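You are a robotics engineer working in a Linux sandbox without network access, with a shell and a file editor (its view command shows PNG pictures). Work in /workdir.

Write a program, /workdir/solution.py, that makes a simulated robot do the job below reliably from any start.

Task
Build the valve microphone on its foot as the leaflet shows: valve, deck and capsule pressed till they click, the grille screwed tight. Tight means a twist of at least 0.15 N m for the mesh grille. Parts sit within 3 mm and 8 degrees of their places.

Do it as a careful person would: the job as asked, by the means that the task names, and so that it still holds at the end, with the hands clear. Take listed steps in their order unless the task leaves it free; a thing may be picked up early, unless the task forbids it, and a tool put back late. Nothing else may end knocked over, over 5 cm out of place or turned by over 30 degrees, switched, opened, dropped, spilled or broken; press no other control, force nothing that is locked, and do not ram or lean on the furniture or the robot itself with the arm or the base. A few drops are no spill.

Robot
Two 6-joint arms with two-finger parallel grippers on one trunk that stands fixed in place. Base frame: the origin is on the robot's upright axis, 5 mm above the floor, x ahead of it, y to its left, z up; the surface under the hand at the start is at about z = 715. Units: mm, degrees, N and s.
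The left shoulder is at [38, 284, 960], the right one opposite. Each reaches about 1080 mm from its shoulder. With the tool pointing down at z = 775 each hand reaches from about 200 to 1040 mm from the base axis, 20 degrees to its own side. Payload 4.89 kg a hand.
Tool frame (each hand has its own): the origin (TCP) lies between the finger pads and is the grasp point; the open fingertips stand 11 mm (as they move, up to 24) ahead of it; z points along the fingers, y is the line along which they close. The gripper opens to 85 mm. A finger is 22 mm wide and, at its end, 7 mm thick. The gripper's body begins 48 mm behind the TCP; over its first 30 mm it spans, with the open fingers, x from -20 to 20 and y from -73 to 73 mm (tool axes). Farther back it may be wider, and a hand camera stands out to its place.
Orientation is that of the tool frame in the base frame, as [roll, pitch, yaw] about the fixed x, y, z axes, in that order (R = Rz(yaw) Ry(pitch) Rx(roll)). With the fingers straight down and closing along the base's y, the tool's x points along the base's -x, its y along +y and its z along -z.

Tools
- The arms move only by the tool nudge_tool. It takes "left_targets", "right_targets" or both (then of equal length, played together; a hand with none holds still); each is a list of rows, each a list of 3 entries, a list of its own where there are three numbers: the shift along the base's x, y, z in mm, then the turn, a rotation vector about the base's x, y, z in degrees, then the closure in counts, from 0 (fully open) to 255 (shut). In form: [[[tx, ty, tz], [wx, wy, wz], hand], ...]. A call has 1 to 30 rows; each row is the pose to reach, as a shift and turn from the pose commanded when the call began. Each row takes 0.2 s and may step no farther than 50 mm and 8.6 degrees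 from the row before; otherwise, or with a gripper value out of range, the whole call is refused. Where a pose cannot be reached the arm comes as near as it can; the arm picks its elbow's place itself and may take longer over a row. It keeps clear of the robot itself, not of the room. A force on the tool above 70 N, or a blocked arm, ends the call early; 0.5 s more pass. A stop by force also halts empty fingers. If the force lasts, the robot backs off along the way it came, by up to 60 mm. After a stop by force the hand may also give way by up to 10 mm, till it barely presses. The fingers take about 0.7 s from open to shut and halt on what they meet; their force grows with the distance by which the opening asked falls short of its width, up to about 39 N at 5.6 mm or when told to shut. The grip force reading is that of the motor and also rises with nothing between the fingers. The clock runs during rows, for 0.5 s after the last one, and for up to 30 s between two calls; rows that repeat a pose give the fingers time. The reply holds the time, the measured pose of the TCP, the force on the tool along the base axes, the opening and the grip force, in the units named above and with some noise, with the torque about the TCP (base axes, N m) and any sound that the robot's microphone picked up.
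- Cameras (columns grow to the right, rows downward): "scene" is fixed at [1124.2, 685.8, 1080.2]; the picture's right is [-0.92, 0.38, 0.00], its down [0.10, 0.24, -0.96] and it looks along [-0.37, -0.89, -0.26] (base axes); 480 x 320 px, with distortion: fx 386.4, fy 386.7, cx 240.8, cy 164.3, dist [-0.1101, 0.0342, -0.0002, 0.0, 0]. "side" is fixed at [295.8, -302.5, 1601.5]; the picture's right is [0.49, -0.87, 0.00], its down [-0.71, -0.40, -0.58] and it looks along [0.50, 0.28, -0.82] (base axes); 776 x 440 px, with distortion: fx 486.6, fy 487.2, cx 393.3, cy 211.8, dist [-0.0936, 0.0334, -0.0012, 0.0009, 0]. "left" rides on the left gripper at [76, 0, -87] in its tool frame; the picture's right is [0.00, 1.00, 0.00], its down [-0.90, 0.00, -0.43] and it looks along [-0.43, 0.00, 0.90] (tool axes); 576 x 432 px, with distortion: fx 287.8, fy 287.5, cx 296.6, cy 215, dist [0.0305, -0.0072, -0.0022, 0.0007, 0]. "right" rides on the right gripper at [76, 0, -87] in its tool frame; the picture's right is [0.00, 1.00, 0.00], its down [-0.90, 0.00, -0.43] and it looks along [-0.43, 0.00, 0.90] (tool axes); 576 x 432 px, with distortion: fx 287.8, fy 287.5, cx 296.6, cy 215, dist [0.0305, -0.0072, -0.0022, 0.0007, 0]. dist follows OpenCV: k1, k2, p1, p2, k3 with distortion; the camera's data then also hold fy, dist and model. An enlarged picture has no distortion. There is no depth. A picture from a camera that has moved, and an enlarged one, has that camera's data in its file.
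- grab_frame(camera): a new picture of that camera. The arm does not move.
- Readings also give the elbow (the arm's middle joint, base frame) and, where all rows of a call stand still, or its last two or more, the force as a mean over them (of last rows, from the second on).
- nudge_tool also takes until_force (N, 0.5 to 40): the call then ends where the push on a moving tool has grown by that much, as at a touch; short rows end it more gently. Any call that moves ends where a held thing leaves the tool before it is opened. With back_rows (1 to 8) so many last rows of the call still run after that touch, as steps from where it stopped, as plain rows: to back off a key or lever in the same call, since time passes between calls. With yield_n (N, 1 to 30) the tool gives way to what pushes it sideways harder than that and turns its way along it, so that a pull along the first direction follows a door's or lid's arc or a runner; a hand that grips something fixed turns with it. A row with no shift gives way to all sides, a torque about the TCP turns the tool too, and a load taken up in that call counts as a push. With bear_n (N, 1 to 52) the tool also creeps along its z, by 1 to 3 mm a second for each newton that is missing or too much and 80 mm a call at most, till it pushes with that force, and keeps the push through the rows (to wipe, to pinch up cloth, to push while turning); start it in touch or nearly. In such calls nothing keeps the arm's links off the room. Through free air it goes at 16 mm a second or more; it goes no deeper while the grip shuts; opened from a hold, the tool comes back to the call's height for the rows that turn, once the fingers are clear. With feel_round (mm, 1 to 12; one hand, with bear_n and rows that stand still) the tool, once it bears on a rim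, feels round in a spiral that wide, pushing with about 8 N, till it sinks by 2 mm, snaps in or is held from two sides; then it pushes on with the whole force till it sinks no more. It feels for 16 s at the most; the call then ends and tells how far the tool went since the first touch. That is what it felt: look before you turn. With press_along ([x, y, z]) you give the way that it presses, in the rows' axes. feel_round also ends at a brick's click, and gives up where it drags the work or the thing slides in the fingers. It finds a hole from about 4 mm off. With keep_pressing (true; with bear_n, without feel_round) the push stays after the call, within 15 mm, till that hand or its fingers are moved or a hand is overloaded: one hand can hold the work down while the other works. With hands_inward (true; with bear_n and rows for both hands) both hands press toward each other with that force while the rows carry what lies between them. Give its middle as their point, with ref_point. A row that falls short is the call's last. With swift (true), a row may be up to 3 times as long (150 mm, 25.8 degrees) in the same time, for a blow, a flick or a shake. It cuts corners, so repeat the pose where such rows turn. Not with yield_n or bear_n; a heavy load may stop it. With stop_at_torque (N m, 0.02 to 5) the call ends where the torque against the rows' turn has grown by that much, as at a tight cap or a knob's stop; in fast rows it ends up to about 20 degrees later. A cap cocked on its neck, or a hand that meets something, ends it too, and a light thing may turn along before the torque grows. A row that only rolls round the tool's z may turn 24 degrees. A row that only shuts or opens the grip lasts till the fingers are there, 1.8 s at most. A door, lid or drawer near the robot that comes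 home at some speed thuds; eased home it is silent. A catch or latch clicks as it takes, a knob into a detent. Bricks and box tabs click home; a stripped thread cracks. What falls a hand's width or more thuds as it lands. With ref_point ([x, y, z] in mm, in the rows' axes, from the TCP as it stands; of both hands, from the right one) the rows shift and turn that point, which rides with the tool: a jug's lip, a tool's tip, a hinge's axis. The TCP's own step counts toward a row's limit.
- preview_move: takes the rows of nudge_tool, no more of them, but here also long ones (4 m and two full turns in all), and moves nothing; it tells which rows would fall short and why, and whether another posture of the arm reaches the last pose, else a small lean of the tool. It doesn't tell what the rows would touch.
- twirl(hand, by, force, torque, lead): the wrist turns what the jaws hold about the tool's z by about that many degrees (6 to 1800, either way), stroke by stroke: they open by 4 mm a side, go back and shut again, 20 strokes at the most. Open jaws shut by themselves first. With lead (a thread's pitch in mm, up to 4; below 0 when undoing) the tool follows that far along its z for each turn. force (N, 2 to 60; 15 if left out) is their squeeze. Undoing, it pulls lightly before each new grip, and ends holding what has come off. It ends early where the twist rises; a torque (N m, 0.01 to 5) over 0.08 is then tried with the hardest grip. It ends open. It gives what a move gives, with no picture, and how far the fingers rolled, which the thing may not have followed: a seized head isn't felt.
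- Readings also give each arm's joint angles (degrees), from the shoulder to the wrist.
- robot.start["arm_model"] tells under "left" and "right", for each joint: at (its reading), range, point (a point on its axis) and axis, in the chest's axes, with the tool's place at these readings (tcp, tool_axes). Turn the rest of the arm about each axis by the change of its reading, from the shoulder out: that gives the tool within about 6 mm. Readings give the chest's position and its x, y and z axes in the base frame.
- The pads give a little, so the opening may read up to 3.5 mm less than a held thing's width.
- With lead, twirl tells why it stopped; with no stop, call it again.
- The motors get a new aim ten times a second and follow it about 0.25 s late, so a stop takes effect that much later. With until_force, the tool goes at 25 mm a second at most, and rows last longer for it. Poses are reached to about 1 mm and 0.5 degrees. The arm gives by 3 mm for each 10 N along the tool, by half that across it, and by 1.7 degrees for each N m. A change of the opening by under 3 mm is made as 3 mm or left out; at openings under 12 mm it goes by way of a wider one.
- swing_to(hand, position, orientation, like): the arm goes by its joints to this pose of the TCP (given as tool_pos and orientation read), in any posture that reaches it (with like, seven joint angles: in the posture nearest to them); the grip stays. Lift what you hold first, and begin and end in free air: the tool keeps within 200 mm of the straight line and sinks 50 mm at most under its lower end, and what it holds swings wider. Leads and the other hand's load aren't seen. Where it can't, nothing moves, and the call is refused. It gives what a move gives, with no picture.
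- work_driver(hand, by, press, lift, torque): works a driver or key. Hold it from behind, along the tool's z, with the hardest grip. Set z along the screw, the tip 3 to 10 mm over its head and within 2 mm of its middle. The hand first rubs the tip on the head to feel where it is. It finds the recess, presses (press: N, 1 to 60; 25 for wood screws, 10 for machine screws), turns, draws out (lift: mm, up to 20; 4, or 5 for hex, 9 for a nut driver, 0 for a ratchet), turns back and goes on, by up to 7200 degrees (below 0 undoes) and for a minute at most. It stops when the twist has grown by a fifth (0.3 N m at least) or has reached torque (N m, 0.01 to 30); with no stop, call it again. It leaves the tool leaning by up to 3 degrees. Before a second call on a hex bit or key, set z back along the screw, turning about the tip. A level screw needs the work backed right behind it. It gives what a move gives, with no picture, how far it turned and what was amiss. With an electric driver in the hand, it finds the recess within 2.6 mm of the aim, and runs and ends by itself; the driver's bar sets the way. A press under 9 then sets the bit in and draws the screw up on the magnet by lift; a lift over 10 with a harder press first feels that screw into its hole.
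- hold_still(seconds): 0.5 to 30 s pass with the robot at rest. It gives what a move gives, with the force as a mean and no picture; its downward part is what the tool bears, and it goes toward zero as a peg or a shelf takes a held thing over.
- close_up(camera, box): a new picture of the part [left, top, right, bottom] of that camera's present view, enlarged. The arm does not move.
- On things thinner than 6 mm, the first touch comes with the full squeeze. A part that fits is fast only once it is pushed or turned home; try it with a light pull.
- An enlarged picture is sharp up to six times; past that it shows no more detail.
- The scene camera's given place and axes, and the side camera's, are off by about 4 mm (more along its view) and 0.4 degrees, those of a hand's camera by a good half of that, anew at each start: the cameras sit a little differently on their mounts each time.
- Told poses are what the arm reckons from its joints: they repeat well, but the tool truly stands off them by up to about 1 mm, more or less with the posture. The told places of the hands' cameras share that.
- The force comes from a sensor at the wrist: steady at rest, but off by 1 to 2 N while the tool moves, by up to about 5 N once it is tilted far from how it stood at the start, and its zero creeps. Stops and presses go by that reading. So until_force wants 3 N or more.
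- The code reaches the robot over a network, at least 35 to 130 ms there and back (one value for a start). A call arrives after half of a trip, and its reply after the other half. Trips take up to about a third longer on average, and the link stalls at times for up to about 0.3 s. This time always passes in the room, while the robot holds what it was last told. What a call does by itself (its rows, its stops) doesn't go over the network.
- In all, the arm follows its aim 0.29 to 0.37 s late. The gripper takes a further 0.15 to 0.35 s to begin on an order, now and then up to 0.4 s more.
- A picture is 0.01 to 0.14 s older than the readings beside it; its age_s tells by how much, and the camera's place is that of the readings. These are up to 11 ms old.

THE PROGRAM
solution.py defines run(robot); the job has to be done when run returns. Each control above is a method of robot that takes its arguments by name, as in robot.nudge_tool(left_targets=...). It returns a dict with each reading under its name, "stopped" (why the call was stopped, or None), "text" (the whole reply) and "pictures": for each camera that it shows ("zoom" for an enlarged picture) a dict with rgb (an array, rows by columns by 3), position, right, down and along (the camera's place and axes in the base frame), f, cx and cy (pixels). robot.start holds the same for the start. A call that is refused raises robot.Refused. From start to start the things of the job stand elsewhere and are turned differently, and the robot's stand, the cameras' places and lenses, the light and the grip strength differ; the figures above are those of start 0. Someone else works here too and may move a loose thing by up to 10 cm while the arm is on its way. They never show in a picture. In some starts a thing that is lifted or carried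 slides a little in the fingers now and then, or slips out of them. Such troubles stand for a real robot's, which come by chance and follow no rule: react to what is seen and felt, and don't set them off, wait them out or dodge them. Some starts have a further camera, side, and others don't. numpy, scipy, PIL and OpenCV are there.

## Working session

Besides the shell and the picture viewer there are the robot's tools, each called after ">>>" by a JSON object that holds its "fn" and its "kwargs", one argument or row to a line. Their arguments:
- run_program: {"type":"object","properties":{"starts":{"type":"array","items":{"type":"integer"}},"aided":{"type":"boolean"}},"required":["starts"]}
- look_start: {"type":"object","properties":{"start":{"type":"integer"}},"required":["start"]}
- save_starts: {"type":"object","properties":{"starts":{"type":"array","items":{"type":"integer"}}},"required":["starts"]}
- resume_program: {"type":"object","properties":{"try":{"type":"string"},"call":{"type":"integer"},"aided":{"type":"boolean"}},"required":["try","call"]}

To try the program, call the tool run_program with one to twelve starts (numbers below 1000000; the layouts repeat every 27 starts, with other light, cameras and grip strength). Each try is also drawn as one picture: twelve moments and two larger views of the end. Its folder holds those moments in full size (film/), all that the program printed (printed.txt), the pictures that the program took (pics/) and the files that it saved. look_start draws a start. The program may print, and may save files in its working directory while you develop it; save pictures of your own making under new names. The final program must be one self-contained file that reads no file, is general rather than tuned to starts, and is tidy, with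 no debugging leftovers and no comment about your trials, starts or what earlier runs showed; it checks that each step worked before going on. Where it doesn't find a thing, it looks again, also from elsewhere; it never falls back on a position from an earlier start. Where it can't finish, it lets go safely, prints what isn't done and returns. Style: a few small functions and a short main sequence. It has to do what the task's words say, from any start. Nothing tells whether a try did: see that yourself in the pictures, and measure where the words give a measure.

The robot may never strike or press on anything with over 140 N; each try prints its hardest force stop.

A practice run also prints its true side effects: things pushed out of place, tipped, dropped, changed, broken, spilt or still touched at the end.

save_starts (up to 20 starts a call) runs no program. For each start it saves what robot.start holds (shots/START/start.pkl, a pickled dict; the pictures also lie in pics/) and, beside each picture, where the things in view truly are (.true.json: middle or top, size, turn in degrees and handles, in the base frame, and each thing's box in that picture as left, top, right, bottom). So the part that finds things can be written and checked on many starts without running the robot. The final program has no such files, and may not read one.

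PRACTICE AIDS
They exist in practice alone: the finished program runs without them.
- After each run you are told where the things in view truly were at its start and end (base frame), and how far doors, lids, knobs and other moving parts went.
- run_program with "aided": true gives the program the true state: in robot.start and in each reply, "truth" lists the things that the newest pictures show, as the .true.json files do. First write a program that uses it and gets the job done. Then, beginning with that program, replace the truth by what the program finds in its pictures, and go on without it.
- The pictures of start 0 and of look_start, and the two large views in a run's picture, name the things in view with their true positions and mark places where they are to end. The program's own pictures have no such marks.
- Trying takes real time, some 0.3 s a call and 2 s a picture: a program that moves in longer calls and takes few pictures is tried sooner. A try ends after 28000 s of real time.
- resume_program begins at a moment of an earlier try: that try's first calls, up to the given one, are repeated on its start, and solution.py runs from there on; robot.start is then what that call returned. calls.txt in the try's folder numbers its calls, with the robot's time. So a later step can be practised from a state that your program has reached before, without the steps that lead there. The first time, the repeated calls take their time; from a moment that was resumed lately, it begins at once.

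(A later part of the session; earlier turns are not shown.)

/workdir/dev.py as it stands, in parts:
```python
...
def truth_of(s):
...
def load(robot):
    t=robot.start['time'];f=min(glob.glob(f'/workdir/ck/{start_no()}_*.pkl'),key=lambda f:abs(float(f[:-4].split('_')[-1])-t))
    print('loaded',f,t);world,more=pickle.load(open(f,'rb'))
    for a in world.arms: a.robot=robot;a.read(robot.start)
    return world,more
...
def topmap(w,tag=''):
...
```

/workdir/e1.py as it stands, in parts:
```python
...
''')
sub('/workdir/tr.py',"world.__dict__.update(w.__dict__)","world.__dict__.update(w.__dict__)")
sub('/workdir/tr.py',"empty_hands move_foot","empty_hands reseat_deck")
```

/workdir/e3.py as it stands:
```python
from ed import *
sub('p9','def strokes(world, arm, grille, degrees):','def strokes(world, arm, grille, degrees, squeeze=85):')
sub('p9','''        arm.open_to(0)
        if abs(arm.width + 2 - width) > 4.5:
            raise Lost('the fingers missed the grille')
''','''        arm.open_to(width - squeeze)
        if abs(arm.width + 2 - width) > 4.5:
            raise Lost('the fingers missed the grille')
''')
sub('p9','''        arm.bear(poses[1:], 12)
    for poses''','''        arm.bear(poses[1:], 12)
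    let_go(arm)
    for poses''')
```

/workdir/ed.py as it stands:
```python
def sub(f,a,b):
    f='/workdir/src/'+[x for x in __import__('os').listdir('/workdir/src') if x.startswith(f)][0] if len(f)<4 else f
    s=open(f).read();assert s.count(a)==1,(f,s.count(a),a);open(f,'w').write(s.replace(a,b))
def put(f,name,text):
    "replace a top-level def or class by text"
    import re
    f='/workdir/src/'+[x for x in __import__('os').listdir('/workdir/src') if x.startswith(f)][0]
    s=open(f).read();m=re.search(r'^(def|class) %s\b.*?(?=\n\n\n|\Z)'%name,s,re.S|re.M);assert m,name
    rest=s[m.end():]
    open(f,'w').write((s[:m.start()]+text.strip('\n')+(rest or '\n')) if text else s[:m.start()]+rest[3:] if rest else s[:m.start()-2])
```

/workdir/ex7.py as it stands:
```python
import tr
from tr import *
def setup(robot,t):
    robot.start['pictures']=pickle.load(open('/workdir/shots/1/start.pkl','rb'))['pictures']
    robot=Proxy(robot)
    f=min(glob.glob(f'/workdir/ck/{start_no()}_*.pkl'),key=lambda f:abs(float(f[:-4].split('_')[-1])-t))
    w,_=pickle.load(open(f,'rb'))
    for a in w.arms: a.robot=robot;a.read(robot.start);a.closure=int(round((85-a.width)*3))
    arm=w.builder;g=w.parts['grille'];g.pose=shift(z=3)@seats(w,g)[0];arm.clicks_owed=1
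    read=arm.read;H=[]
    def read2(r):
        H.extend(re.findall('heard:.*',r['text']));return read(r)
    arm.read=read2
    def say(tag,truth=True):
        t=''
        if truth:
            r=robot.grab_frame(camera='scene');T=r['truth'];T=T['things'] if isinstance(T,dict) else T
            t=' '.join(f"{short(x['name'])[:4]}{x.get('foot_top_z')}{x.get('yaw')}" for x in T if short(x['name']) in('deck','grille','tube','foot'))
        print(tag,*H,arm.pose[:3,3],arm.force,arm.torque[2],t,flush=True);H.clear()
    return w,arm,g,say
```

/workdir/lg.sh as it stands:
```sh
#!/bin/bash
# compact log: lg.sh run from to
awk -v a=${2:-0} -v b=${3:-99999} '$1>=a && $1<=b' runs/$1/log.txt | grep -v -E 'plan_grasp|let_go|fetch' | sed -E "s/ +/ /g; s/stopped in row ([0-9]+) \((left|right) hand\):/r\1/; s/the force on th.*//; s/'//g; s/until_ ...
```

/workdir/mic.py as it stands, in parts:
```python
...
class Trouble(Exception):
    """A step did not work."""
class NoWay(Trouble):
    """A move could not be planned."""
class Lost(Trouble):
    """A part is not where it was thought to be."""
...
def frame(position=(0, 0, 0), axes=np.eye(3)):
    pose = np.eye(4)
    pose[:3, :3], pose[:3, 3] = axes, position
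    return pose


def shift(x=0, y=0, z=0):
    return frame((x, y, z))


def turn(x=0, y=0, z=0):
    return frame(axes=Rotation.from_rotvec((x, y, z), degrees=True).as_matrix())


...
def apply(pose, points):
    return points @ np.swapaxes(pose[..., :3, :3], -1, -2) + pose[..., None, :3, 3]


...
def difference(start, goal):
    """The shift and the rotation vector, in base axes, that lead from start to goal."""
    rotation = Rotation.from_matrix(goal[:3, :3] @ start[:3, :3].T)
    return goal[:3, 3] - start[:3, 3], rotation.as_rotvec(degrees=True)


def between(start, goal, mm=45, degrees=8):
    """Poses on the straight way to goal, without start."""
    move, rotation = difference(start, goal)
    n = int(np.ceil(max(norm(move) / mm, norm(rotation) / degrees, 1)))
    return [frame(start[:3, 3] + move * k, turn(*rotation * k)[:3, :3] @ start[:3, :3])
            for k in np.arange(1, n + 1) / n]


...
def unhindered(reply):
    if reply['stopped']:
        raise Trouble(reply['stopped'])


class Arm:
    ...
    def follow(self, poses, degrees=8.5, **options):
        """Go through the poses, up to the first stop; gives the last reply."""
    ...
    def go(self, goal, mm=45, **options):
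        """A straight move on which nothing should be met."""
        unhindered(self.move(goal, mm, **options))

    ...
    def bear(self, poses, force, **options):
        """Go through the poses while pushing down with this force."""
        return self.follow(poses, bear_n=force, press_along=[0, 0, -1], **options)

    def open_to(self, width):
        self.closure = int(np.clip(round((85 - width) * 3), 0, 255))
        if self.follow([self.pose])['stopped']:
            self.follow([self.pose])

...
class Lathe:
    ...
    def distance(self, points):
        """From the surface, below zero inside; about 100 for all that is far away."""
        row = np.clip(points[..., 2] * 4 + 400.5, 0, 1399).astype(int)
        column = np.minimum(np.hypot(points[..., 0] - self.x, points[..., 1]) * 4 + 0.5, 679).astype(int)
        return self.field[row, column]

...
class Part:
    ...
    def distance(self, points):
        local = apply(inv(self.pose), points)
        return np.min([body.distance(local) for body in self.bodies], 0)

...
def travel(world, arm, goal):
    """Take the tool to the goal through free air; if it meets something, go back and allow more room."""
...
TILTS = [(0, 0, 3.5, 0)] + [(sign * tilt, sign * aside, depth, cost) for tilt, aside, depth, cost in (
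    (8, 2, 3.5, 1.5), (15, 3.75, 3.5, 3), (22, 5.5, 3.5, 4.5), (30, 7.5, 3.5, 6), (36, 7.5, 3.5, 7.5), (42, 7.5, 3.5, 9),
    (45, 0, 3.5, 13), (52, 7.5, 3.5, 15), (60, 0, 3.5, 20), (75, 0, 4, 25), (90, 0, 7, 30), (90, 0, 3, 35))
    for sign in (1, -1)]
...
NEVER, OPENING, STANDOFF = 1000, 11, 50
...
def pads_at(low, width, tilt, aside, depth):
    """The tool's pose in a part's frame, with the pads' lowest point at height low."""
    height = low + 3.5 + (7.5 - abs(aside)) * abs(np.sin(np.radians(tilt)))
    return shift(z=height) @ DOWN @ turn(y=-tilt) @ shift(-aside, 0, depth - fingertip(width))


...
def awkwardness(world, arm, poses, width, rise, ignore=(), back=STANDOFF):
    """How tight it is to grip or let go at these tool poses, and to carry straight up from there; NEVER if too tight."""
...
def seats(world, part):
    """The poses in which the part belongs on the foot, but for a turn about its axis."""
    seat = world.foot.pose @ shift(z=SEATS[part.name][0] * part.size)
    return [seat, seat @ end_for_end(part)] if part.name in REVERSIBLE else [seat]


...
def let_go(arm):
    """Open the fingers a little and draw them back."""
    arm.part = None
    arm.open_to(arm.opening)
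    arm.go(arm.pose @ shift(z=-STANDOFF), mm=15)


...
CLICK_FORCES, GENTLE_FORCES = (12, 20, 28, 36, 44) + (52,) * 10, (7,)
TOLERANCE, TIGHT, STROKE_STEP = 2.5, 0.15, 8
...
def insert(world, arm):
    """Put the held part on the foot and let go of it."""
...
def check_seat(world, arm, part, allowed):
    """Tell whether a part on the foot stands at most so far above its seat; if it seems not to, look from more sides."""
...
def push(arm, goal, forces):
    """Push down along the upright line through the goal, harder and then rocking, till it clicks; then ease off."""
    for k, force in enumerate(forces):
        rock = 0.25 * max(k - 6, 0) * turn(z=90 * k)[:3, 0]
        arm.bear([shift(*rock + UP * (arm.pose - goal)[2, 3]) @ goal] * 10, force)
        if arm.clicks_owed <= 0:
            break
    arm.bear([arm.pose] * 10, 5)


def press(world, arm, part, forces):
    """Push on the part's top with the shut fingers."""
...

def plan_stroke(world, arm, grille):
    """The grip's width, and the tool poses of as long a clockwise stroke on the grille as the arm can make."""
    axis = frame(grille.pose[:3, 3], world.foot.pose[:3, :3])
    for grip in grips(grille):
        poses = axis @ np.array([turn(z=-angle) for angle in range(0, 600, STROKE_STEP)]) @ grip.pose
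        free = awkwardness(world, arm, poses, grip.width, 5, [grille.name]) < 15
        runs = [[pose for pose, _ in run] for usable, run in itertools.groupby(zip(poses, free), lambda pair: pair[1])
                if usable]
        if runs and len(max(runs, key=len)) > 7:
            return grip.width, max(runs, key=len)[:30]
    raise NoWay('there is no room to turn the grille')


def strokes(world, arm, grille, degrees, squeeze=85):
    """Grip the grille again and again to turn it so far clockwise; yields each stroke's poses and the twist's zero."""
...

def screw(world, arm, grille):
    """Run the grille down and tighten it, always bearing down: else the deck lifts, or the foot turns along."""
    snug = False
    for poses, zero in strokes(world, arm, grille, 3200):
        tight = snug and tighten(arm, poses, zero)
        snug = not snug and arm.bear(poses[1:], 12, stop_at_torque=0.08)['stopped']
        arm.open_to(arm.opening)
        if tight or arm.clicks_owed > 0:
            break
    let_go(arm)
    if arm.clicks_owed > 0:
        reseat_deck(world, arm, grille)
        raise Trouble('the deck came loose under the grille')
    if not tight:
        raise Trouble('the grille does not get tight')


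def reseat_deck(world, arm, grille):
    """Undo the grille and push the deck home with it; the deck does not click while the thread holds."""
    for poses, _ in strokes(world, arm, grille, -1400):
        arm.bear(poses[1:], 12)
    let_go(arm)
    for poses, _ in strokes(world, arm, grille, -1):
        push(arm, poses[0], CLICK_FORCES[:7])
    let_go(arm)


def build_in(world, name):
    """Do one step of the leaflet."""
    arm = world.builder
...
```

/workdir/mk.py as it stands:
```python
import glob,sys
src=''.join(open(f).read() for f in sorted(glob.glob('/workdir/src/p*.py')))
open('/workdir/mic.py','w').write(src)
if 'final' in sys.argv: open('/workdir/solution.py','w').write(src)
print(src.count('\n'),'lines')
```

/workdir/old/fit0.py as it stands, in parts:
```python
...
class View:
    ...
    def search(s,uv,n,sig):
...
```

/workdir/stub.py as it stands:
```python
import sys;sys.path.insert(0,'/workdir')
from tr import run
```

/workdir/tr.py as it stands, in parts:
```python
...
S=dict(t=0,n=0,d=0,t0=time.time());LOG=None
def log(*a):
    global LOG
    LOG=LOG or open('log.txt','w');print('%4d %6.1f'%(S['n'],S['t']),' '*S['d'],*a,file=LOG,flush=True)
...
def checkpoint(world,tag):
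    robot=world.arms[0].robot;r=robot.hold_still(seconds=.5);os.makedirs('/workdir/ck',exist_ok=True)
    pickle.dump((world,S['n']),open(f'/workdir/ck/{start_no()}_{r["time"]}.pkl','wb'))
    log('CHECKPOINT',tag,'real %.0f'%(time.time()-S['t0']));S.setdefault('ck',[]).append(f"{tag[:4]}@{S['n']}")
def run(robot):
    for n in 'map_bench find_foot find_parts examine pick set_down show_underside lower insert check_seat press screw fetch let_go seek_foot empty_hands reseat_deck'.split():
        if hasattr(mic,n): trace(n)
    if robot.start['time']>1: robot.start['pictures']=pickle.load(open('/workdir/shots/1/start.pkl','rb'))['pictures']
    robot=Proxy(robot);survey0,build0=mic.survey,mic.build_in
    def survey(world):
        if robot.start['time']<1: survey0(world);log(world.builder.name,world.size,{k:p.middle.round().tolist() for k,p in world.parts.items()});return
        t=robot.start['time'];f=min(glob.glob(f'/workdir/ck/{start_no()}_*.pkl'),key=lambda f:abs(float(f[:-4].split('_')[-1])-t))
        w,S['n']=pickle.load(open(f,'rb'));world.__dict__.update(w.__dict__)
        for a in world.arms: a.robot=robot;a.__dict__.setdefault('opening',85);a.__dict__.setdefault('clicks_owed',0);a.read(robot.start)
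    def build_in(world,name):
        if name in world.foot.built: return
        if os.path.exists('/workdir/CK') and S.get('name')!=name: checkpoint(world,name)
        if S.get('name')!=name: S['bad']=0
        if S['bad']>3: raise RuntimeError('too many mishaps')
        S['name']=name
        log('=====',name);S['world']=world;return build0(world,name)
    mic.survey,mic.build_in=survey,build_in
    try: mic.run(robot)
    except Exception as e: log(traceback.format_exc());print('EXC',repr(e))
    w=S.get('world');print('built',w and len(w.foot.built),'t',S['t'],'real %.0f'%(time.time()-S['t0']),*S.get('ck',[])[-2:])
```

>>> {"fn": "resume_program", "kwargs": {
  "try": "059_start3",
  "call": 376
}}

```text
start 3: the program crashed; ended at 924 s after 125 calls; force stops 0; side effects: none; picture: runs/064_start3/film.png
truly, at the start (base frame, mm): transformer can middle [679.0, -178.0, 737.0], turned -49.0 degrees; round circuit card middle [740.0, 140.0, 738.0], turned 80.0 degrees; trim ring middle [591.0, 90.0, 743.0], turned -126.0 degrees; body tube middle [506.0, -44.0, 769.0], turned 90.0 degrees; foam windscreen middle [664.0, -79.0, 764.0], turned 154.0 degrees; miniature valve middle [874.0, 36.0, 761.0], turned -174.0 degrees; capsule deck middle [945.0, 78.0, 747.0], turned 35.0 degrees; microphone capsule middle [888.0, -99.0, 748.0], turned -89.0 degrees; mesh grille middle [509.0, 50.0, 751.0], turned 100.0 degrees; coiled lead middle [423.0, -408.0, 1135.0], turned -84.0 degrees; yellow duster middle [468.0, -193.0, 743.0], its own corners [[375.0, -204.0, 726.0], [477.0, -178.0, 726.0], [571.0, -248.0, 726.0], [394.0, -267.0, 726.0]], 30% lying open; microphone foot middle [766.0, 24.0, 807.0], turned -174.0 degrees
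truly, at the end (base frame, mm): trim ring middle [767.0, 24.0, 788.0], turned -42.0 degrees; body tube middle [768.0, 25.0, 837.0], turned -163.0 degrees; foam windscreen middle [658.0, -127.0, 764.0], turned 162.0 degrees; capsule deck middle [464.0, -67.0, 749.0], turned -85.0 degrees; mesh grille middle [433.0, -70.0, 750.0], turned -83.0 degrees; microphone foot middle [767.0, 23.0, 807.0], turned -173.0 degrees; microphone job board middle [769.0, -2.0, 731.0], turned -174.0 degrees; coiled lead middle [423.0, -408.0, 1135.0], turned -84.0 degrees; capsule holder middle [886.0, -67.0, 743.0], turned -174.0 degrees; microphone leaflet middle [852.0, -329.0, 858.0], turned -175.0 degrees; yellow duster middle [468.0, -193.0, 743.0], its own corners [[375.0, -204.0, 726.0], [477.0, -178.0, 726.0], [571.0, -248.0, 726.0], [394.0, -267.0, 726.0]], 30% lying open
(14, 2.5, 12) | 00111-1 g5 dz17.4 F2.0 M0.35
reseated 0
(33, 2.5, 12) | 00000-0 g19 dz5.4 F3.3 M0.14 | 00000-0 g20 dz4.6 F2.0 M0.09 | 00000-0 g19 dz3.8 F1.3 M0.16 | 00000-0 g19 dz4.5 F2.8 M0.30
(29, 2.5, 12) | 00111-1 g4 dz29.1 F3.6 M0.33
Traceback (most recent call last):
  File "solution.py", line 18, in run
    HOLDS['grille'][0]=(24.28,14,False,0);reseat_deck(w,arm,g);print('reseated',arm.clicks_owed)
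                                          ~~~~~~~~~~~^^^^^^^^^
  File "/workdir/mic.py", line 1615, in reseat_deck
    for poses, _ in strokes(world, arm, grille, -1400):
                    ~~~~~~~^^^^^^^^^^^^^^^^^^^^^^^^^^^
  File "/workdir/mic.py", line 1578, in strokes
    raise Lost('the fingers missed the grille')
mic.Lost: the fingers missed the grille
```

```bash
cd /workdir
cat > e4.py <<'E'
from ed import *
put('p9','plan_stroke','''
def plan_stroke(world, arm, grille):
    """The tool poses of as long a clockwise stroke on the grille's upper end as the arm can make."""
    axis, width = seats(world, grille)[0], 2 * grille.radius
    axis[:2, 3] = grille.pose[:2, 3]
    for *tilt, _ in TILTS:
        poses = axis @ np.array([turn(z=-angle) for angle in range(0, 600, STROKE_STEP)]) @ pads_at(34 * grille.size, width, *tilt)
        free = awkwardness(world, arm, poses, 85 - OPENING, 5, [grille.name]) < 15
        runs = [[pose for pose, _ in run] for usable, run in itertools.groupby(zip(poses, free), lambda pair: pair[1])
                if usable]
        if runs and len(max(runs, key=len)) > 7:
            return max(runs, key=len)[:30]
    raise NoWay('there is no room to turn the grille')
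''')
put('p9','strokes','''
def strokes(world, arm, grille, degrees):
    """Set the open hand round the grille, again and again, to turn it so far clockwise; yields each stroke's poses."""
    stroke = plan_stroke(world, arm, grille)[::np.sign(degrees)]
    arm.open_to(85)
    travel(world, arm, stroke[0] @ shift(z=-STANDOFF))
    for _ in range(0, abs(degrees), STROKE_STEP * (len(stroke) - 1)):
        reached = np.argmin([norm(difference(arm.pose, pose)[1]) for pose in stroke])
        unhindered(arm.follow(shift(z=12) @ stroke[reached::-1]))
        arm.go(stroke[0], mm=4, until_force=6)
        yield shift(z=(arm.pose - stroke[0])[2, 3] - 1) @ stroke
''')
put('p9','tighten','''
@contextlib.contextmanager
def pinching(arm, grille, squeeze=85):
    """Hold the grille for a while, with the opening so much under its width."""
    arm.opening = 85
    arm.open_to(2 * grille.radius - squeeze)
    if abs(arm.width + 2 - 2 * grille.radius) > 4.5:
        raise Lost('the fingers missed the grille')
    yield
    arm.open_to(85)


def tighten(arm, grille, stroke):
    """Turn on in small steps till the twist at rest is well above what is asked; tells whether it got there."""
    twists, zero = [0, 0], arm.torque[2]
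    with pinching(arm, grille):
        for pose in (pose for pair in zip(stroke, stroke[1:8]) for pose in between(*pair, degrees=1.2)):
            unhindered(arm.bear([pose] * 3, 16))
            twists.append(arm.torque[2] - zero)
            if min(twists[-3:]) > 1.5 * TIGHT or twists[-1] > 2.5 * TIGHT:
                return True
    return False


def run_down(arm, grille, stroke):
    """One stroke with a light hold, which does not pry the deck loose; tells whether the twist has risen."""
    with pinching(arm, grille, 3.5):
        return arm.bear(stroke[1:], 7, stop_at_torque=0.08)['stopped']
''')
put('p9','screw','''
def screw(world, arm, grille):
    """Run the grille down and tighten it, always bearing down: else the deck lifts, or the foot turns along."""
    snug = False
    for stroke in strokes(world, arm, grille, 3200):
        tight = snug and tighten(arm, grille, stroke)
        snug = not snug and run_down(arm, grille, stroke)
        if tight or arm.clicks_owed > 0:
            break
    let_go(arm)
    if arm.clicks_owed > 0:
        reseat_deck(world, arm, grille)
        raise Trouble('the deck came loose under the grille')
    if not tight:
        raise Trouble('the grille does not get tight')
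''')
put('p9','reseat_deck','''
def reseat_deck(world, arm, grille):
    """Undo the grille and push the deck home with it; the deck does not click while the thread holds."""
    for stroke in strokes(world, arm, grille, -1400):
        with pinching(arm, grille):
            arm.bear(stroke[1:], 12)
    with pinching(arm, grille):
        push(arm, arm.pose, CLICK_FORCES[:6])
    let_go(arm)
    if arm.clicks_owed > 0:
        press(world, arm, grille, CLICK_FORCES[:6])
''')
sub('p9','''        if arm.clicks_owed <= 0:
            break
    arm.bear''','''        if arm.clicks_owed <= 0 or (goal - arm.pose)[2, 3] > 10:
            break
    arm.bear''')
E
python3 e4.py && python3 mk.py && cat > solution.py <<'E'
import sys;sys.path.insert(0,'/workdir')
from ex7 import *
def run(robot):
    w,arm,g,say=setup(robot,538.8);arm.clicks_owed=0
    check_seat(w,arm,g,9)
    for k in range(3):
        try: screw(w,arm,g)
        except Trouble as e: print(e)
        say('screwed');log('=====')
        if k<2: reseat_deck(w,arm,g);say('undone')
E
```

```text
1706 lines
```

>>> {"fn": "resume_program", "kwargs": {
  "try": "059_start3",
  "call": 376,
  "aided": true
}}

```text
start 3: the program ran to its end; ended at 1287 s after 256 calls; force stops 0; side effects: none; picture: runs/065_start3/film.png
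truly, at the start (base frame, mm): transformer can middle [679.0, -178.0, 737.0], turned -49.0 degrees; round circuit card middle [740.0, 140.0, 738.0], turned 80.0 degrees; trim ring middle [591.0, 90.0, 743.0], turned -126.0 degrees; body tube middle [506.0, -44.0, 769.0], turned 90.0 degrees; foam windscreen middle [664.0, -79.0, 764.0], turned 154.0 degrees; miniature valve middle [874.0, 36.0, 761.0], turned -174.0 degrees; capsule deck middle [945.0, 78.0, 747.0], turned 35.0 degrees; microphone capsule middle [888.0, -99.0, 748.0], turned -89.0 degrees; mesh grille middle [509.0, 50.0, 751.0], turned 100.0 degrees; coiled lead middle [423.0, -408.0, 1135.0], turned -84.0 degrees; yellow duster middle [468.0, -193.0, 743.0], its own corners [[375.0, -204.0, 726.0], [477.0, -178.0, 726.0], [571.0, -248.0, 726.0], [394.0, -267.0, 726.0]], 30% lying open; microphone foot middle [766.0, 24.0, 807.0], turned -174.0 degrees
truly, at the end (base frame, mm): trim ring middle [767.0, 25.0, 788.0], turned -143.0 degrees; body tube middle [766.0, 24.0, 837.0], turned 93.0 degrees; foam windscreen middle [664.0, -79.0, 764.0], turned 154.0 degrees; mesh grille middle [766.0, 24.0, 907.0], turned 27.0 degrees; microphone foot middle [767.0, 24.0, 807.0], turned -175.0 degrees; coiled lead middle [423.0, -408.0, 1135.0], turned -84.0 degrees; microphone job board middle [769.0, -2.0, 731.0], turned -174.0 degrees; capsule holder middle [886.0, -67.0, 743.0], turned -174.0 degrees; microphone leaflet middle [852.0, -329.0, 858.0], turned -175.0 degrees; yellow duster middle [468.0, -193.0, 743.0], its own corners [[375.0, -204.0, 726.0], [477.0, -178.0, 726.0], [571.0, -248.0, 726.0], [394.0, -267.0, 726.0]], 30% lying open
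screwed heard: pop heard: snap [764.5  23.7 981.5] [-0.2 -0.3 -0.1] -0.01 tube[794.0, 881.0]93.0 gril[881.0, 933.0]-35.0 foot[737.0, 877.0]-174.0
undone [766.8  23.6 986.7] [-0.3 -0.5  0.4] -0.02 tube[794.0, 881.0]93.0 gril[885.0, 937.0]148.0 foot[737.0, 877.0]-174.0
screwed [764.7  25.  980.8] [-0.5  0.5  0.1] -0.02 tube[794.0, 881.0]93.0 gril[881.0, 933.0]-4.0 foot[737.0, 877.0]-174.0
undone [766.9  23.5 987.6] [-1.2  0.   1. ] -0.02 tube[794.0, 881.0]93.0 gril[885.0, 937.0]180.0 foot[737.0, 877.0]-174.0
screwed [764.7  25.5 979.7] [-0.4  0.   0.2] -0.01 tube[794.0, 881.0]93.0 gril[881.0, 933.0]27.0 foot[737.0, 877.0]-175.0
```

```bash
cd /workdir && cat > tq.sh <<'E'
#!/bin/bash
# compact torque log of the screwing: bear force : z : Mz
grep -h -E "bear_n|heard|=====|!!" runs/$1/log.txt | sed -n "${2:-1},\$p" | python3 -c "
import sys,re
out=[];last=None
for l in sys.stdin:
    m=re.search(r\"bear_n': (\d+).*?\[(.*?)\] F \[(.*?)\] M \[(.*?)\]\",l);h=re.findall('heard: (\w+)',l)
    if m:
        if m[1]!=last: out.append('| %sN z%s'%(m[1],m[2].split(', ')[2]))
        last=m[1];out.append(m[4].split(', ')[2].replace('0.','.')+('*' if 'stopped' in l else ''))
    elif not h: out.append('\n'+' '.join(l.split()[2:9]));last=None
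    out+=h
print(*out)"
E
chmod +x tq.sh; ./tq.sh 065_start3
```

```text
| 7N z938.7 .03 .02 .01 .03 .02 -.13* | 16N z940.0 .14 .14 .14 .17 .17 .18 .19 .17 .09 pop .14 .18 .18 .25 .83 snap 
===== | 12N z940.5 -.01 -.03 -.02 -.03 -.04 -.06 -.06 -.01 | 5N z939.7 -.01 | 7N z937.9 .01 .03 .0 .0 .03 -.09* | 16N z940.1 .1 .12 .13 .13 .14 -.02 .15 .15 .17 .17 .19 .18 .19 .18 .18 .26 .84 
===== | 12N z940.2 -.03 -.05 -.02 -.04 -.03 -.04 -.05 -.01 | 5N z939.3 -.01 | 7N z937.6 .02 .02 .02 .01 .0 -.1* | 16N z938.9 .1 .12 .12 .12 .14 .15 .13 .15 .17 .18 .16 .19 .18 .15 .31 .81 
=====<string>:5: SyntaxWarning: invalid escape sequence '\w'
```

```bash
cd /workdir && sed -i "s/re.findall('heard: (\\\\w+)'/re.findall(r'heard: (\\\\w+)'/" tq.sh; grep -B7 -A3 '!! Trouble stopped' runs/059_start8/log.txt | sed -E 's/ +/ /g' | cut -c1-150; python3 - <<'E'
from ed import *
sub('/workdir/tr.py',"*S.get('ck',[])[-2:])","*S.get('ck',[])[-2:],'MB',__import__('resource').getrusage(0).ru_maxrss//1024)")
sub('/workdir/tr.py',"log('CHECKPOINT',tag,","log('CHECKPOINT',tag,'MB',__import__('resource').getrusage(0).ru_maxrss//1024,")
E
cp stub.py solution.py
```

```text
 337 527.6 fit#124 examine tube 2 0.89 [-0.18 0.26 0.33] [-0.26 -0.25 -0. ] sw 0.07
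 337 527.6 fit#126 examine tube 2 0.89 [ 0.18 0.26 -0.33] [ 0.26 -0.25 0. ] sw 0.07
 337 527.6 fit#128 examine tube 2 0.89 [ 0. -0. 0.] [ 0. 0. -0.] sw 0.07
 337 527.6 pick left tube grip(tilt 42 cost 26) 1.00
 340 534.5 fit#129 pick tube 1 0.75 [-0.3 0.16 0.54] [ 0. -0.3 0. ] sw 0.05
 340 534.5 fit#131 pick tube 3 0.76 [-0.59 0.14 0.24] [-0. -0.1 -0. ] sw 0.26
 342 538.1 > l {'until_force': 6} [590.5, -267.5, 754.7] F [-3.2, 2.8, 1.3] M [-0.11, -0.34, 0.45] w 56.3 stopped in row 6 (left hand): the force on t
 342 538.1 !! Trouble stopped in row 6 (left hand): the force on the tool changed by as much as was asked; the commanded pose now lies on the row's li
 342 538.1 empty_hands
 342 538.1 let_go left
 346 542.9 ===== tube
```

>>> {"fn": "run_program", "kwargs": {
  "starts": [14,15,16,17,18,19]
}}

```text
start 14: the program ran to its end; ended at 608 s after 486 calls; force stops 0; side effects: none; picture: runs/066_start14/film.png
truly, at the start (base frame, mm): transformer can middle [997.0, -200.0, 736.0], turned -92.0 degrees; round circuit card middle [984.0, -56.0, 732.0], turned 87.0 degrees; trim ring middle [519.0, -225.0, 730.0], turned -39.0 degrees; body tube middle [639.0, -278.0, 780.0], turned -143.0 degrees; foam windscreen middle [576.0, -80.0, 759.0], turned -35.0 degrees; miniature valve middle [869.0, -180.0, 760.0], turned 178.0 degrees; capsule deck middle [860.0, -27.0, 734.0], turned 24.0 degrees; microphone capsule middle [950.0, -299.0, 747.0], turned 99.0 degrees; mesh grille middle [633.0, -173.0, 763.0], turned 163.0 degrees; yellow duster middle [444.0, -346.0, 743.0], its own corners [[350.0, -343.0, 726.0], [455.0, -332.0, 726.0], [537.0, -416.0, 726.0], [360.0, -408.0, 726.0]], 30% lying open; coiled lead middle [367.0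, -552.0, 1135.0], turned -92.0 degrees
truly, at the end (base frame, mm): transformer can middle [833.0, -43.0, 736.0], turned 46.0 degrees; round circuit card middle [984.0, -56.0, 732.0], turned 87.0 degrees; trim ring middle [519.0, -225.0, 730.0], turned -39.0 degrees; body tube middle [639.0, -278.0, 780.0], turned -143.0 degrees; foam windscreen middle [576.0, -80.0, 759.0], turned -35.0 degrees; miniature valve middle [869.0, -180.0, 760.0], turned 178.0 degrees; capsule deck middle [860.0, -27.0, 734.0], turned 24.0 degrees; microphone capsule middle [950.0, -299.0, 747.0], turned 99.0 degrees; mesh grille middle [633.0, -173.0, 763.0], turned 163.0 degrees; coiled lead middle [367.0, -552.0, 1135.0], turned -92.0 degrees; microphone foot middle [771.0, -176.0, 805.0], turned 178.0 degrees; microphone job board middle [770.0, -202.0, 731.0], turned 178.0 degrees; capsule holder middle [865.0, -283.0, 743.0], turned 178.0 degrees; yellow duster middle [444.0, -346.0, 743.0], its own corners [[350.0, -343.0, 726.0], [455.0, -332.0, 726.0], [537.0, -416.0, 726.0], [360.0, -408.0, 726.0]], 30% lying open
Mishap: the can slipped out of the fingers
Mishap: the can cannot be gripped where it seems to be
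Mishap: the can cannot be gripped where it seems to be
Mishap: the can cannot be gripped where it seems to be
EXC RuntimeError('too many mishaps')
built 0 t 607.1 real 782 can@125 MB 770

start 15: the program ran to its end; ended at 812 s after 480 calls; force stops 0; side effects: none; picture: runs/066_start15/film.png
truly, at the start (base frame, mm): transformer can middle [958.0, 145.0, 733.0], turned -88.0 degrees; round circuit card middle [1062.0, 258.0, 729.0], turned -164.0 degrees; trim ring middle [630.0, 281.0, 716.0], turned -57.0 degrees; body tube middle [808.0, 107.0, 763.0], turned -23.0 degrees; foam windscreen middle [690.0, -8.0, 736.0], turned -140.0 degrees; miniature valve middle [913.0, 306.0, 744.0], turned -135.0 degrees; capsule deck middle [785.0, 369.0, 720.0], turned 124.0 degrees; microphone capsule middle [770.0, 296.0, 732.0], turned 34.0 degrees; mesh grille middle [610.0, 114.0, 736.0], turned 61.0 degrees; yellow duster middle [735.0, -125.0, 729.0], its own corners [[669.0, -191.0, 712.0], [733.0, -107.0, 712.0], [850.0, -105.0, 712.0], [723.0, -228.0, 712.0]], 30% lying open; coiled lead middle [832.0, -322.0, 1121.0], turned -45.0 degrees
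truly, at the end (base frame, mm): transformer can middle [836.0, 230.0, 782.0], turned -26.0 degrees; round circuit card middle [836.0, 231.0, 799.0], turned -136.0 degrees; trim ring middle [836.0, 230.0, 770.0], turned -90.0 degrees; body tube middle [836.0, 231.0, 815.0], turned -17.0 degrees; foam windscreen middle [836.0, 230.0, 894.0], turned -140.0 degrees; miniature valve middle [836.0, 231.0, 817.0], turned -160.0 degrees; capsule deck middle [836.0, 231.0, 855.0], turned 44.0 degrees; microphone capsule middle [836.0, 231.0, 866.0], turned 30.0 degrees; mesh grille middle [836.0, 231.0, 880.0], turned -12.0 degrees
built 9 t 811.9 real 1029 gril@357 foam@447 MB 582

start 16: the program ran to its end; ended at 1108 s after 677 calls; force stops 0; side effects: none; picture: runs/066_start16/film.png
truly, at the start (base frame, mm): transformer can middle [966.0, -395.0, 751.0], turned -92.0 degrees; round circuit card middle [1040.0, -278.0, 735.0], turned -41.0 degrees; trim ring middle [640.0, -114.0, 733.0], turned 122.0 degrees; body tube middle [546.0, -308.0, 751.0], turned -92.0 degrees; foam windscreen middle [683.0, -360.0, 765.0], turned -173.0 degrees; miniature valve middle [910.0, -257.0, 762.0], turned 177.0 degrees; capsule deck middle [852.0, -129.0, 737.0], turned -121.0 degrees; microphone capsule middle [1043.0, -151.0, 738.0], turned -12.0 degrees; mesh grille middle [572.0, -222.0, 753.0], turned 169.0 degrees; coiled lead middle [397.0, -620.0, 1138.0], turned -93.0 degrees; yellow duster middle [477.0, -415.0, 746.0], its own corners [[383.0, -411.0, 729.0], [489.0, -402.0, 729.0], [569.0, -487.0, 729.0], [392.0, -476.0, 729.0]], 30% lying open
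truly, at the end (base frame, mm): transformer can middle [806.0, -251.0, 799.0], turned -19.0 degrees; round circuit card middle [806.0, -251.0, 817.0], turned -3.0 degrees; trim ring middle [807.0, -251.0, 788.0], turned -147.0 degrees; body tube middle [807.0, -251.0, 833.0], turned -86.0 degrees; foam windscreen middle [807.0, -250.0, 913.0], turned 163.0 degrees; miniature valve middle [806.0, -251.0, 835.0], turned -55.0 degrees; capsule deck middle [807.0, -251.0, 873.0], turned -4.0 degrees; microphone capsule middle [807.0, -251.0, 884.0], turned -114.0 degrees; mesh grille middle [807.0, -251.0, 898.0], turned 167.0 degrees; coiled lead middle [398.0, -620.0, 1138.0], turned -102.0 degrees; yellow duster middle [477.0, -415.0, 746.0], its own corners [[383.0, -411.0, 729.0], [489.0, -402.0, 729.0], [569.0, -487.0, 729.0], [392.0, -476.0, 729.0]], 30% lying open
Mishap: the deck slipped out of the fingers
Mishap: the fingers missed the capsule
built 9 t 1108.0 real 1376 gril@564 foam@644 MB 748

start 17: the program ran to its end; ended at 809 s after 469 calls; force stops 0; side effects: none; picture: runs/066_start17/film.png
truly, at the start (base frame, mm): transformer can middle [847.0, -113.0, 736.0], turned 112.0 degrees; round circuit card middle [948.0, 11.0, 731.0], turned 96.0 degrees; trim ring middle [613.0, -91.0, 729.0], turned 14.0 degrees; body tube middle [598.0, -281.0, 756.0], turned -73.0 degrees; foam windscreen middle [740.0, -201.0, 752.0], turned -154.0 degrees; miniature valve middle [815.0, 20.0, 748.0], turned -128.0 degrees; capsule deck middle [931.0, 110.0, 721.0], turned -156.0 degrees; microphone capsule middle [845.0, 173.0, 722.0], turned -80.0 degrees; mesh grille middle [656.0, -174.0, 751.0], turned -35.0 degrees;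 coiled lead middle [820.0, -605.0, 1121.0], turned -38.0 degrees; yellow duster middle [697.0, -422.0, 729.0], its own corners [[640.0, -497.0, 712.0], [693.0, -405.0, 712.0], [809.0, -388.0, 712.0], [699.0, -527.0, 712.0]], 30% lying open
truly, at the end (base frame, mm): transformer can middle [754.0, -60.0, 789.0], turned 93.0 degrees; round circuit card middle [754.0, -60.0, 808.0], turned 52.0 degrees; trim ring middle [753.0, -59.0, 776.0], turned 14.0 degrees; body tube middle [754.0, -60.0, 826.0], turned -13.0 degrees; foam windscreen middle [754.0, -59.0, 913.0], turned -153.0 degrees; miniature valve middle [754.0, -59.0, 828.0], turned -122.0 degrees; capsule deck middle [754.0, -60.0, 870.0], turned -128.0 degrees; microphone capsule middle [754.0, -60.0, 882.0], turned -76.0 degrees; mesh grille middle [754.0, -60.0, 897.0], turned 145.0 degrees
built 9 t 809.3 real 1003 gril@368 foam@437 MB 586

start 18: the program ran to its end; ended at 1066 s after 602 calls; force stops 0; side effects: none; picture: runs/066_start18/film.png
truly, at the start (base frame, mm): transformer can middle [933.0, 418.0, 735.0], turned -140.0 degrees; round circuit card middle [1023.0, 396.0, 731.0], turned -67.0 degrees; trim ring middle [698.0, 152.0, 740.0], turned -155.0 degrees; body tube middle [658.0, 71.0, 766.0], turned 42.0 degrees; foam windscreen middle [874.0, 33.0, 761.0], turned -39.0 degrees; miniature valve middle [959.0, 273.0, 758.0], turned -138.0 degrees; capsule deck middle [1053.0, 319.0, 744.0], turned 60.0 degrees; microphone capsule middle [851.0, 366.0, 734.0], turned -58.0 degrees; mesh grille middle [733.0, 41.0, 760.0], turned -139.0 degrees; yellow duster middle [765.0, -151.0, 742.0], its own corners [[696.0, -215.0, 725.0], [764.0, -133.0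, 725.0], [881.0, -135.0, 725.0], [749.0, -254.0, 725.0]], 30% lying open; coiled lead middle [855.0, -351.0, 1134.0], turned -48.0 degrees
truly, at the end (base frame, mm): transformer can middle [880.0, 199.0, 796.0], turned 91.0 degrees; round circuit card middle [880.0, 200.0, 814.0], turned -138.0 degrees; trim ring middle [879.0, 200.0, 784.0], turned -127.0 degrees; body tube middle [880.0, 200.0, 831.0], turned 70.0 degrees; foam windscreen middle [880.0, 199.0, 913.0], turned -48.0 degrees; miniature valve middle [880.0, 200.0, 833.0], turned -85.0 degrees; capsule deck middle [880.0, 200.0, 872.0], turned 41.0 degrees; microphone capsule middle [880.0, 200.0, 883.0], turned 56.0 degrees; mesh grille middle [880.0, 200.0, 898.0], turned 95.0 degrees; coiled lead middle [855.0, -351.0, 1134.0], turned -48.0 degrees
Mishap: the fingers missed the capsule
built 9 t 1066.2 real 1300 gril@488 foam@569 MB 739

start 19: the program ran to its end; ended at 878 s after 536 calls; force stops 0; side effects: none; picture: runs/066_start19/film.png
truly, at the start (base frame, mm): transformer can middle [999.0, 49.0, 736.0], turned -40.0 degrees; round circuit card middle [992.0, 118.0, 730.0], turned 118.0 degrees; trim ring middle [604.0, -100.0, 727.0], turned -151.0 degrees; body tube middle [665.0, -37.0, 768.0], turned -175.0 degrees; foam windscreen middle [792.0, -172.0, 751.0], turned 122.0 degrees; miniature valve middle [871.0, 70.0, 748.0], turned -128.0 degrees; capsule deck middle [763.0, 117.0, 729.0], turned -132.0 degrees; microphone capsule middle [898.0, -125.0, 735.0], turned -66.0 degrees; mesh grille middle [647.0, -196.0, 744.0], turned 44.0 degrees; yellow duster middle [750.0, -379.0, 731.0], its own corners [[693.0, -454.0, 714.0], [746.0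, -361.0, 714.0], [862.0, -344.0, 714.0], [752.0, -483.0, 714.0]], 30% lying open; microphone foot middle [805.0, -14.0, 793.0], turned -128.0 degrees; microphone job board middle [826.0, -30.0, 719.0], turned -128.0 degrees; coiled lead middle [873.0, -562.0, 1123.0], turned -38.0 degrees
truly, at the end (base frame, mm): transformer can middle [805.0, -14.0, 787.0], turned 40.0 degrees; round circuit card middle [805.0, -14.0, 806.0], turned 51.0 degrees; trim ring middle [805.0, -14.0, 775.0], turned 118.0 degrees; body tube middle [805.0, -14.0, 823.0], turned 180.0 degrees; foam windscreen middle [805.0, -14.0, 907.0], turned 107.0 degrees; miniature valve middle [805.0, -14.0, 825.0], turned -111.0 degrees; capsule deck middle [805.0, -14.0, 865.0], turned -129.0 degrees; microphone capsule middle [805.0, -14.0, 877.0], turned -66.0 degrees; mesh grille middle [805.0, -14.0, 892.0], turned -133.0 degrees
Mishap: the grille slipped out of the fingers
built 9 t 877.7 real 1095 gril@341 foam@504 MB 749
```

```bash
cd /workdir; W=130 ./lg.sh 066_start14 125 330 | head -40; ls runs/066_start14/*.pkl; for s in 15 16 17 18 19; do ./tq.sh 066_start$s | grep -A1 grille | cut -c1-330; done
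```

```text
 125 160.9 CHECKPOINT can MB 582 real 211
 125 160.9 ===== can
 126 166.1 examine right can
 132 181.5 fit#4 examine can 2 0.58 [-1.66 -0.95 0.21] [-0.15 -0.36 -0.] sw -1.86
 132 181.5 fit#6 examine can 2 0.62 [1.57 -0.94 -0.17] [0.04 -0.21 0.] sw -1.89
 132 181.5 fit#8 examine can 2 0.60 [-0.13 -0.02 0.05] [-0.1 -0.19 0.] sw -1.92
 132 181.5 pick right can grip(tilt -75 cost 40) 0.00
 135 189.7 fit#9 pick can 1 0.73 [-0.04 -0.14 0.7] [-0.14 0.19 -0.] sw -1.53
 135 189.7 fit#11 pick can 3 0.54 [-0.81 -0.18 -0.05] [-0.23 0.29 -0.] sw -1.12
 139 198.5 set_down right
 142 205.8 > r {uf: 3} [782.6,-41.0,756.6] F [0.3,-0.2,-0.6] M [0.02,0.03,-0.01] w 21.1 r9 the force on t
 145 213.5 examine left can
 151 228.2 fit#13 examine can 2 0.62 [0.19 -0.04 -0.01] [-0.95 0.5 0.] sw -2.33
 151 228.2 fit#15 examine can 2 0.69 [-0.31 0. 0.04] [1.01 0.11 0.] sw -2.58
 151 228.2 fit#17 examine can 2 0.70 [-0.16 0.05 0.02] [0.09 -0.38 -0.] sw -2.64
 151 228.2 pick left can grip(tilt 119 cost 40) 0.00
 154 236.7 fit#18 pick can 1 0.77 [0.18 -0.21 -1.53] [0.48 -0.37 -0.] sw -1.41
 154 236.7 fit#20 pick can 3 0.59 [-0.83 -0.19 -0.01] [0.45 -0.48 -0.] sw -0.73
 158 245.4 > l {uf: 6} [780.4,-42.4,800.2] F [0.8,0.4,-0.9] M [-0.09,0.08,-0.06] w 0.0 r9 the held thing left the tool; the comman
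 158 245.4 !! Lost the can slipped out of the fingers
 158 245.4 empty_hands
 164 254.4 find_parts
 239 302.3 = 1.00
 239 302.3 ===== can
 239 302.3 !! Lost the can cannot be gripped where it seems to be
 239 302.3 empty_hands
 241 334.7 seek_foot left
 254 366.6 fit#22 seek_foot foot 3 0.76 [-0.13 -0.09 -0.13] [-0. -0. 0.] sw -0.01
 254 366.6 fit#24 seek_foot foot 3 0.78 [-0.01 0.05 -0.14] [0. 0. -0.01] sw -0.00
 254 366.6 find_parts
 330 427.2 = 1.00
 330 427.2 ===== can
 330 427.2 !! Lost the can cannot be gripped where it seems to be
 330 427.2 empty_hands
runs/066_start14/w139.pkl
runs/066_start14/w158.pkl
runs/066_start14/w239.pkl
runs/066_start14/w330.pkl
runs/066_start14/w408.pkl
===== grille pop snap | 7N z909.4 .01 .04 .02 .02 -.1* | 16N z911.2 .05 .13 .11 .13 .12 .16 .14 .15 .11 .15 .15 .13 .1 .05 .03 .08 .16 .16 .09 .12 .19 .2 .21 .2 .21 .22 .19 .21 .43 
===== foam
===== grille | 7N z928.3 -.01 -.01 pop snap -.02 .0 -.13* | 16N z929.8 .07 .07 .08 .08 .07 .1 .1 .09 .11 .16 .15 .15 .14 .15 .16 .15 .65 
===== foam
===== grille | 7N z927.5 .0 .01 .02 -.12* | 16N z929.4 .09 .12 .12 .13 .14 .15 .15 .13 .14 .13 .15 .4 
===== foam
===== grille pop snap | 7N z929.1 .01 .02 .01 .0 pop snap -.01 -.15* | 16N z930.0 .12 .12 .12 .15 .16 .18 .18 .17 .19 .21 .19 .2 .21 .21 
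===== foam
===== grille 
!! Lost the grille slipped out of 
===== grille pop snap | 7N z922.6 .02 .02 .03 -.11* | 16N z924.0 .11 .13 .11 .13 .17 .16 .16 .18 .18 .19 .2 .19 .2 .26 .73 
===== foam
```

View /workdir/runs/066_start16/film.png

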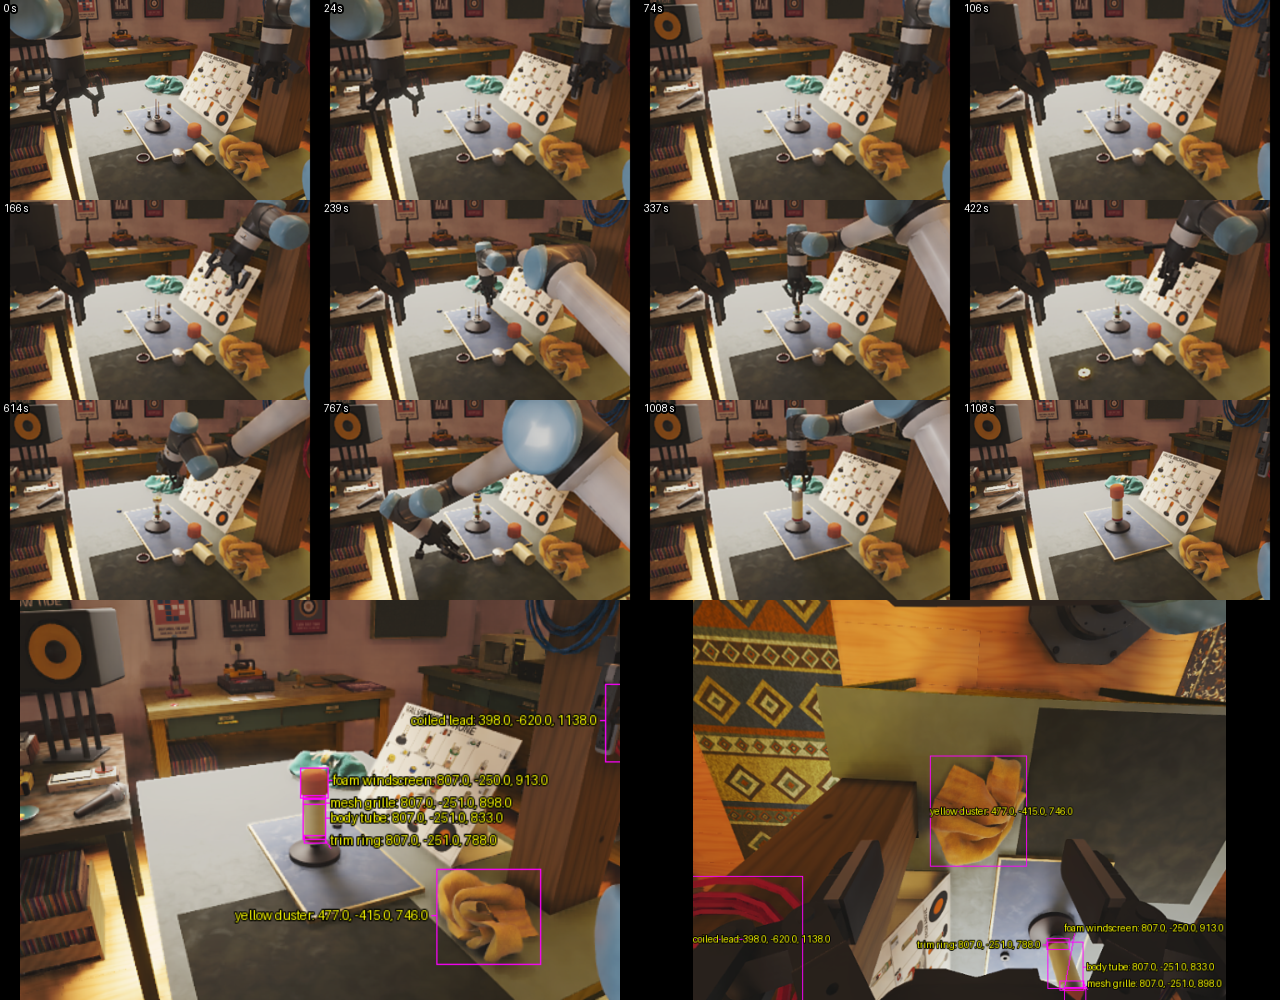

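```bash
cd /workdir && grep -E '^ *[0-9]+ +[0-9.]+ +(examine|pick|set_down|show_|!!|find_|map_)' runs/066_start16/log.txt | sed -E 's/ +/ /g' | cut -c1-60 | paste - - - | cut -c1-200; grep -E 'stopped' runs/066_start16/log.txt | grep -v 'until_force\|bear_n' | cut -c1-250
```

```text
 6 2.8 map_bench	 64 58.5 find_foot	 87 136.4 find_parts
 137 209.5 examine right can	 144 227.5 pick right can grip(tilt 8 cost 11) 1.00	 167 259.4 examine right card
 172 270.1 pick right card grip(tilt 30 cost 15) 1.00	 195 301.9 examine right valve	 201 315.3 pick right valve grip(tilt 0 cost 6) 1.00
 232 363.5 examine right deck	 238 377.1 pick right deck grip(tilt 0 cost 7) 1.00	 246 390.5 show_underside right
 247 395.7 !! Lost the deck slipped out of the fingers	 251 401.2 find_parts	 326 491.0 examine right deck
 331 501.1 pick right deck grip(tilt 8 cost 8) 1.00	 339 515.5 show_underside right	 369 570.1 examine right capsule
 374 582.6 pick right capsule grip(tilt 30 cost 29) 1.00	 380 595.0 !! Lost the fingers missed the capsule	 384 601.8 find_parts
 459 655.5 examine right capsule	 464 690.8 pick right capsule grip(tilt -52 cost 36) 1.00	 495 745.9 examine right ring
 501 759.2 pick right ring grip(tilt 42 cost 26) 1.00	 525 798.1 examine right tube	 531 813.0 pick right tube grip(tilt 42 cost 24) 1.00
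 564 873.6 examine right grille	 571 892.4 pick right grille grip(tilt 0 cost 5) 1.00	 644 1049.8 examine right foam
 651 1069.2 pick right foam grip(tilt -8 cost 8) 1.00		
 247  395.7   > heard: thud r {} [563.9, -30.2, 956.6] F [-0.1, -0.8, 2.0] M [-0.27, -0.02, -0.07] w 13.3 stopped in row 24 (right hand): the held thing left the tool; the commanded pose is now the measured one
```

```bash
cd /workdir && cat > t23.py <<'E'
from dev import *
import sys
for n,run in ((16,'066'),(14,'066'),(3,'059'),(8,'059'),(17,'066'),(15,'066')):
    t=[l.split()[1] for l in open(f'runs/{run}_start{n}/log.txt') if 'CHECKPOINT' in l][0]
    w,_=pickle.load(open(f'ck/{n}_{t}.pkl','rb'));L=truth_of(n)['lead']
    if n==16: print(L)
    c=np.array(L['centre']);sx,sy,sz=L['size']
    a=np.linspace(0,6.28,12,False);pts=apply(frame(c)@turn(z=L['yaw']),np.c_[sx/2*np.cos(a),0*a,sz/2*np.sin(a)])
    print(n,w.builder.name,c,w.clutter.distance(pts).round())
    if n==16:
        cv2.imwrite('v/a.png',topmap(w))
        for a in w.arms: print(a.pose[:3,3])
E
python3 t23.py
```

```text
{'name': 'coiled lead', 'centre': [397.0, -620.0, 1138.0], 'size': [165.0, 197.0, 25.0], 'yaw': -93.0, 'tilt': 90, 'foot_top_z': [1040.0, 1237.0]}
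16 right [ 397. -620. 1138.] [30. 30. 36. 42. 32. 45. 50. 45. 32. 42. 36. 30.]
[ 320.3  149.1 1100.8]
[ 716.16 -187.02 1026.93]
14 left [ 367. -552. 1135.] [ 0.  0.  0. 10.  0.  0.  0.  0.  0. 10.  0.  0.]
3 left [ 423. -408. 1135.] [98. 90. 64. 30.  0.  0.  0.  0. 20. 50. 81. 95.]
8 left [ 776. -618. 1124.] [100.  86.  64.  22.   0.  10.  20.  10.   0.  22.  58.  86.]
17 left [ 820. -605. 1121.] [127. 113.  78.  42.   0.  10.  20.  10.   0.  36.  78. 113.]Traceback (most recent call last):
  File "/workdir/t23.py", line 5, in <module>
    w,_=pickle.load(open(f'ck/{n}_{t}.pkl','rb'));L=truth_of(n)['lead']
                                                    ~~~~~~~~^^^
  File "/workdir/dev.py", line 14, in truth_of
    if s in(7,15): th['foot']['centre']=list(th['foot']['centre']);th['foot']['size']=[{7:118,15:112}[s]]
                                             ~~^^^^^^^^
KeyError: 'foot'
```

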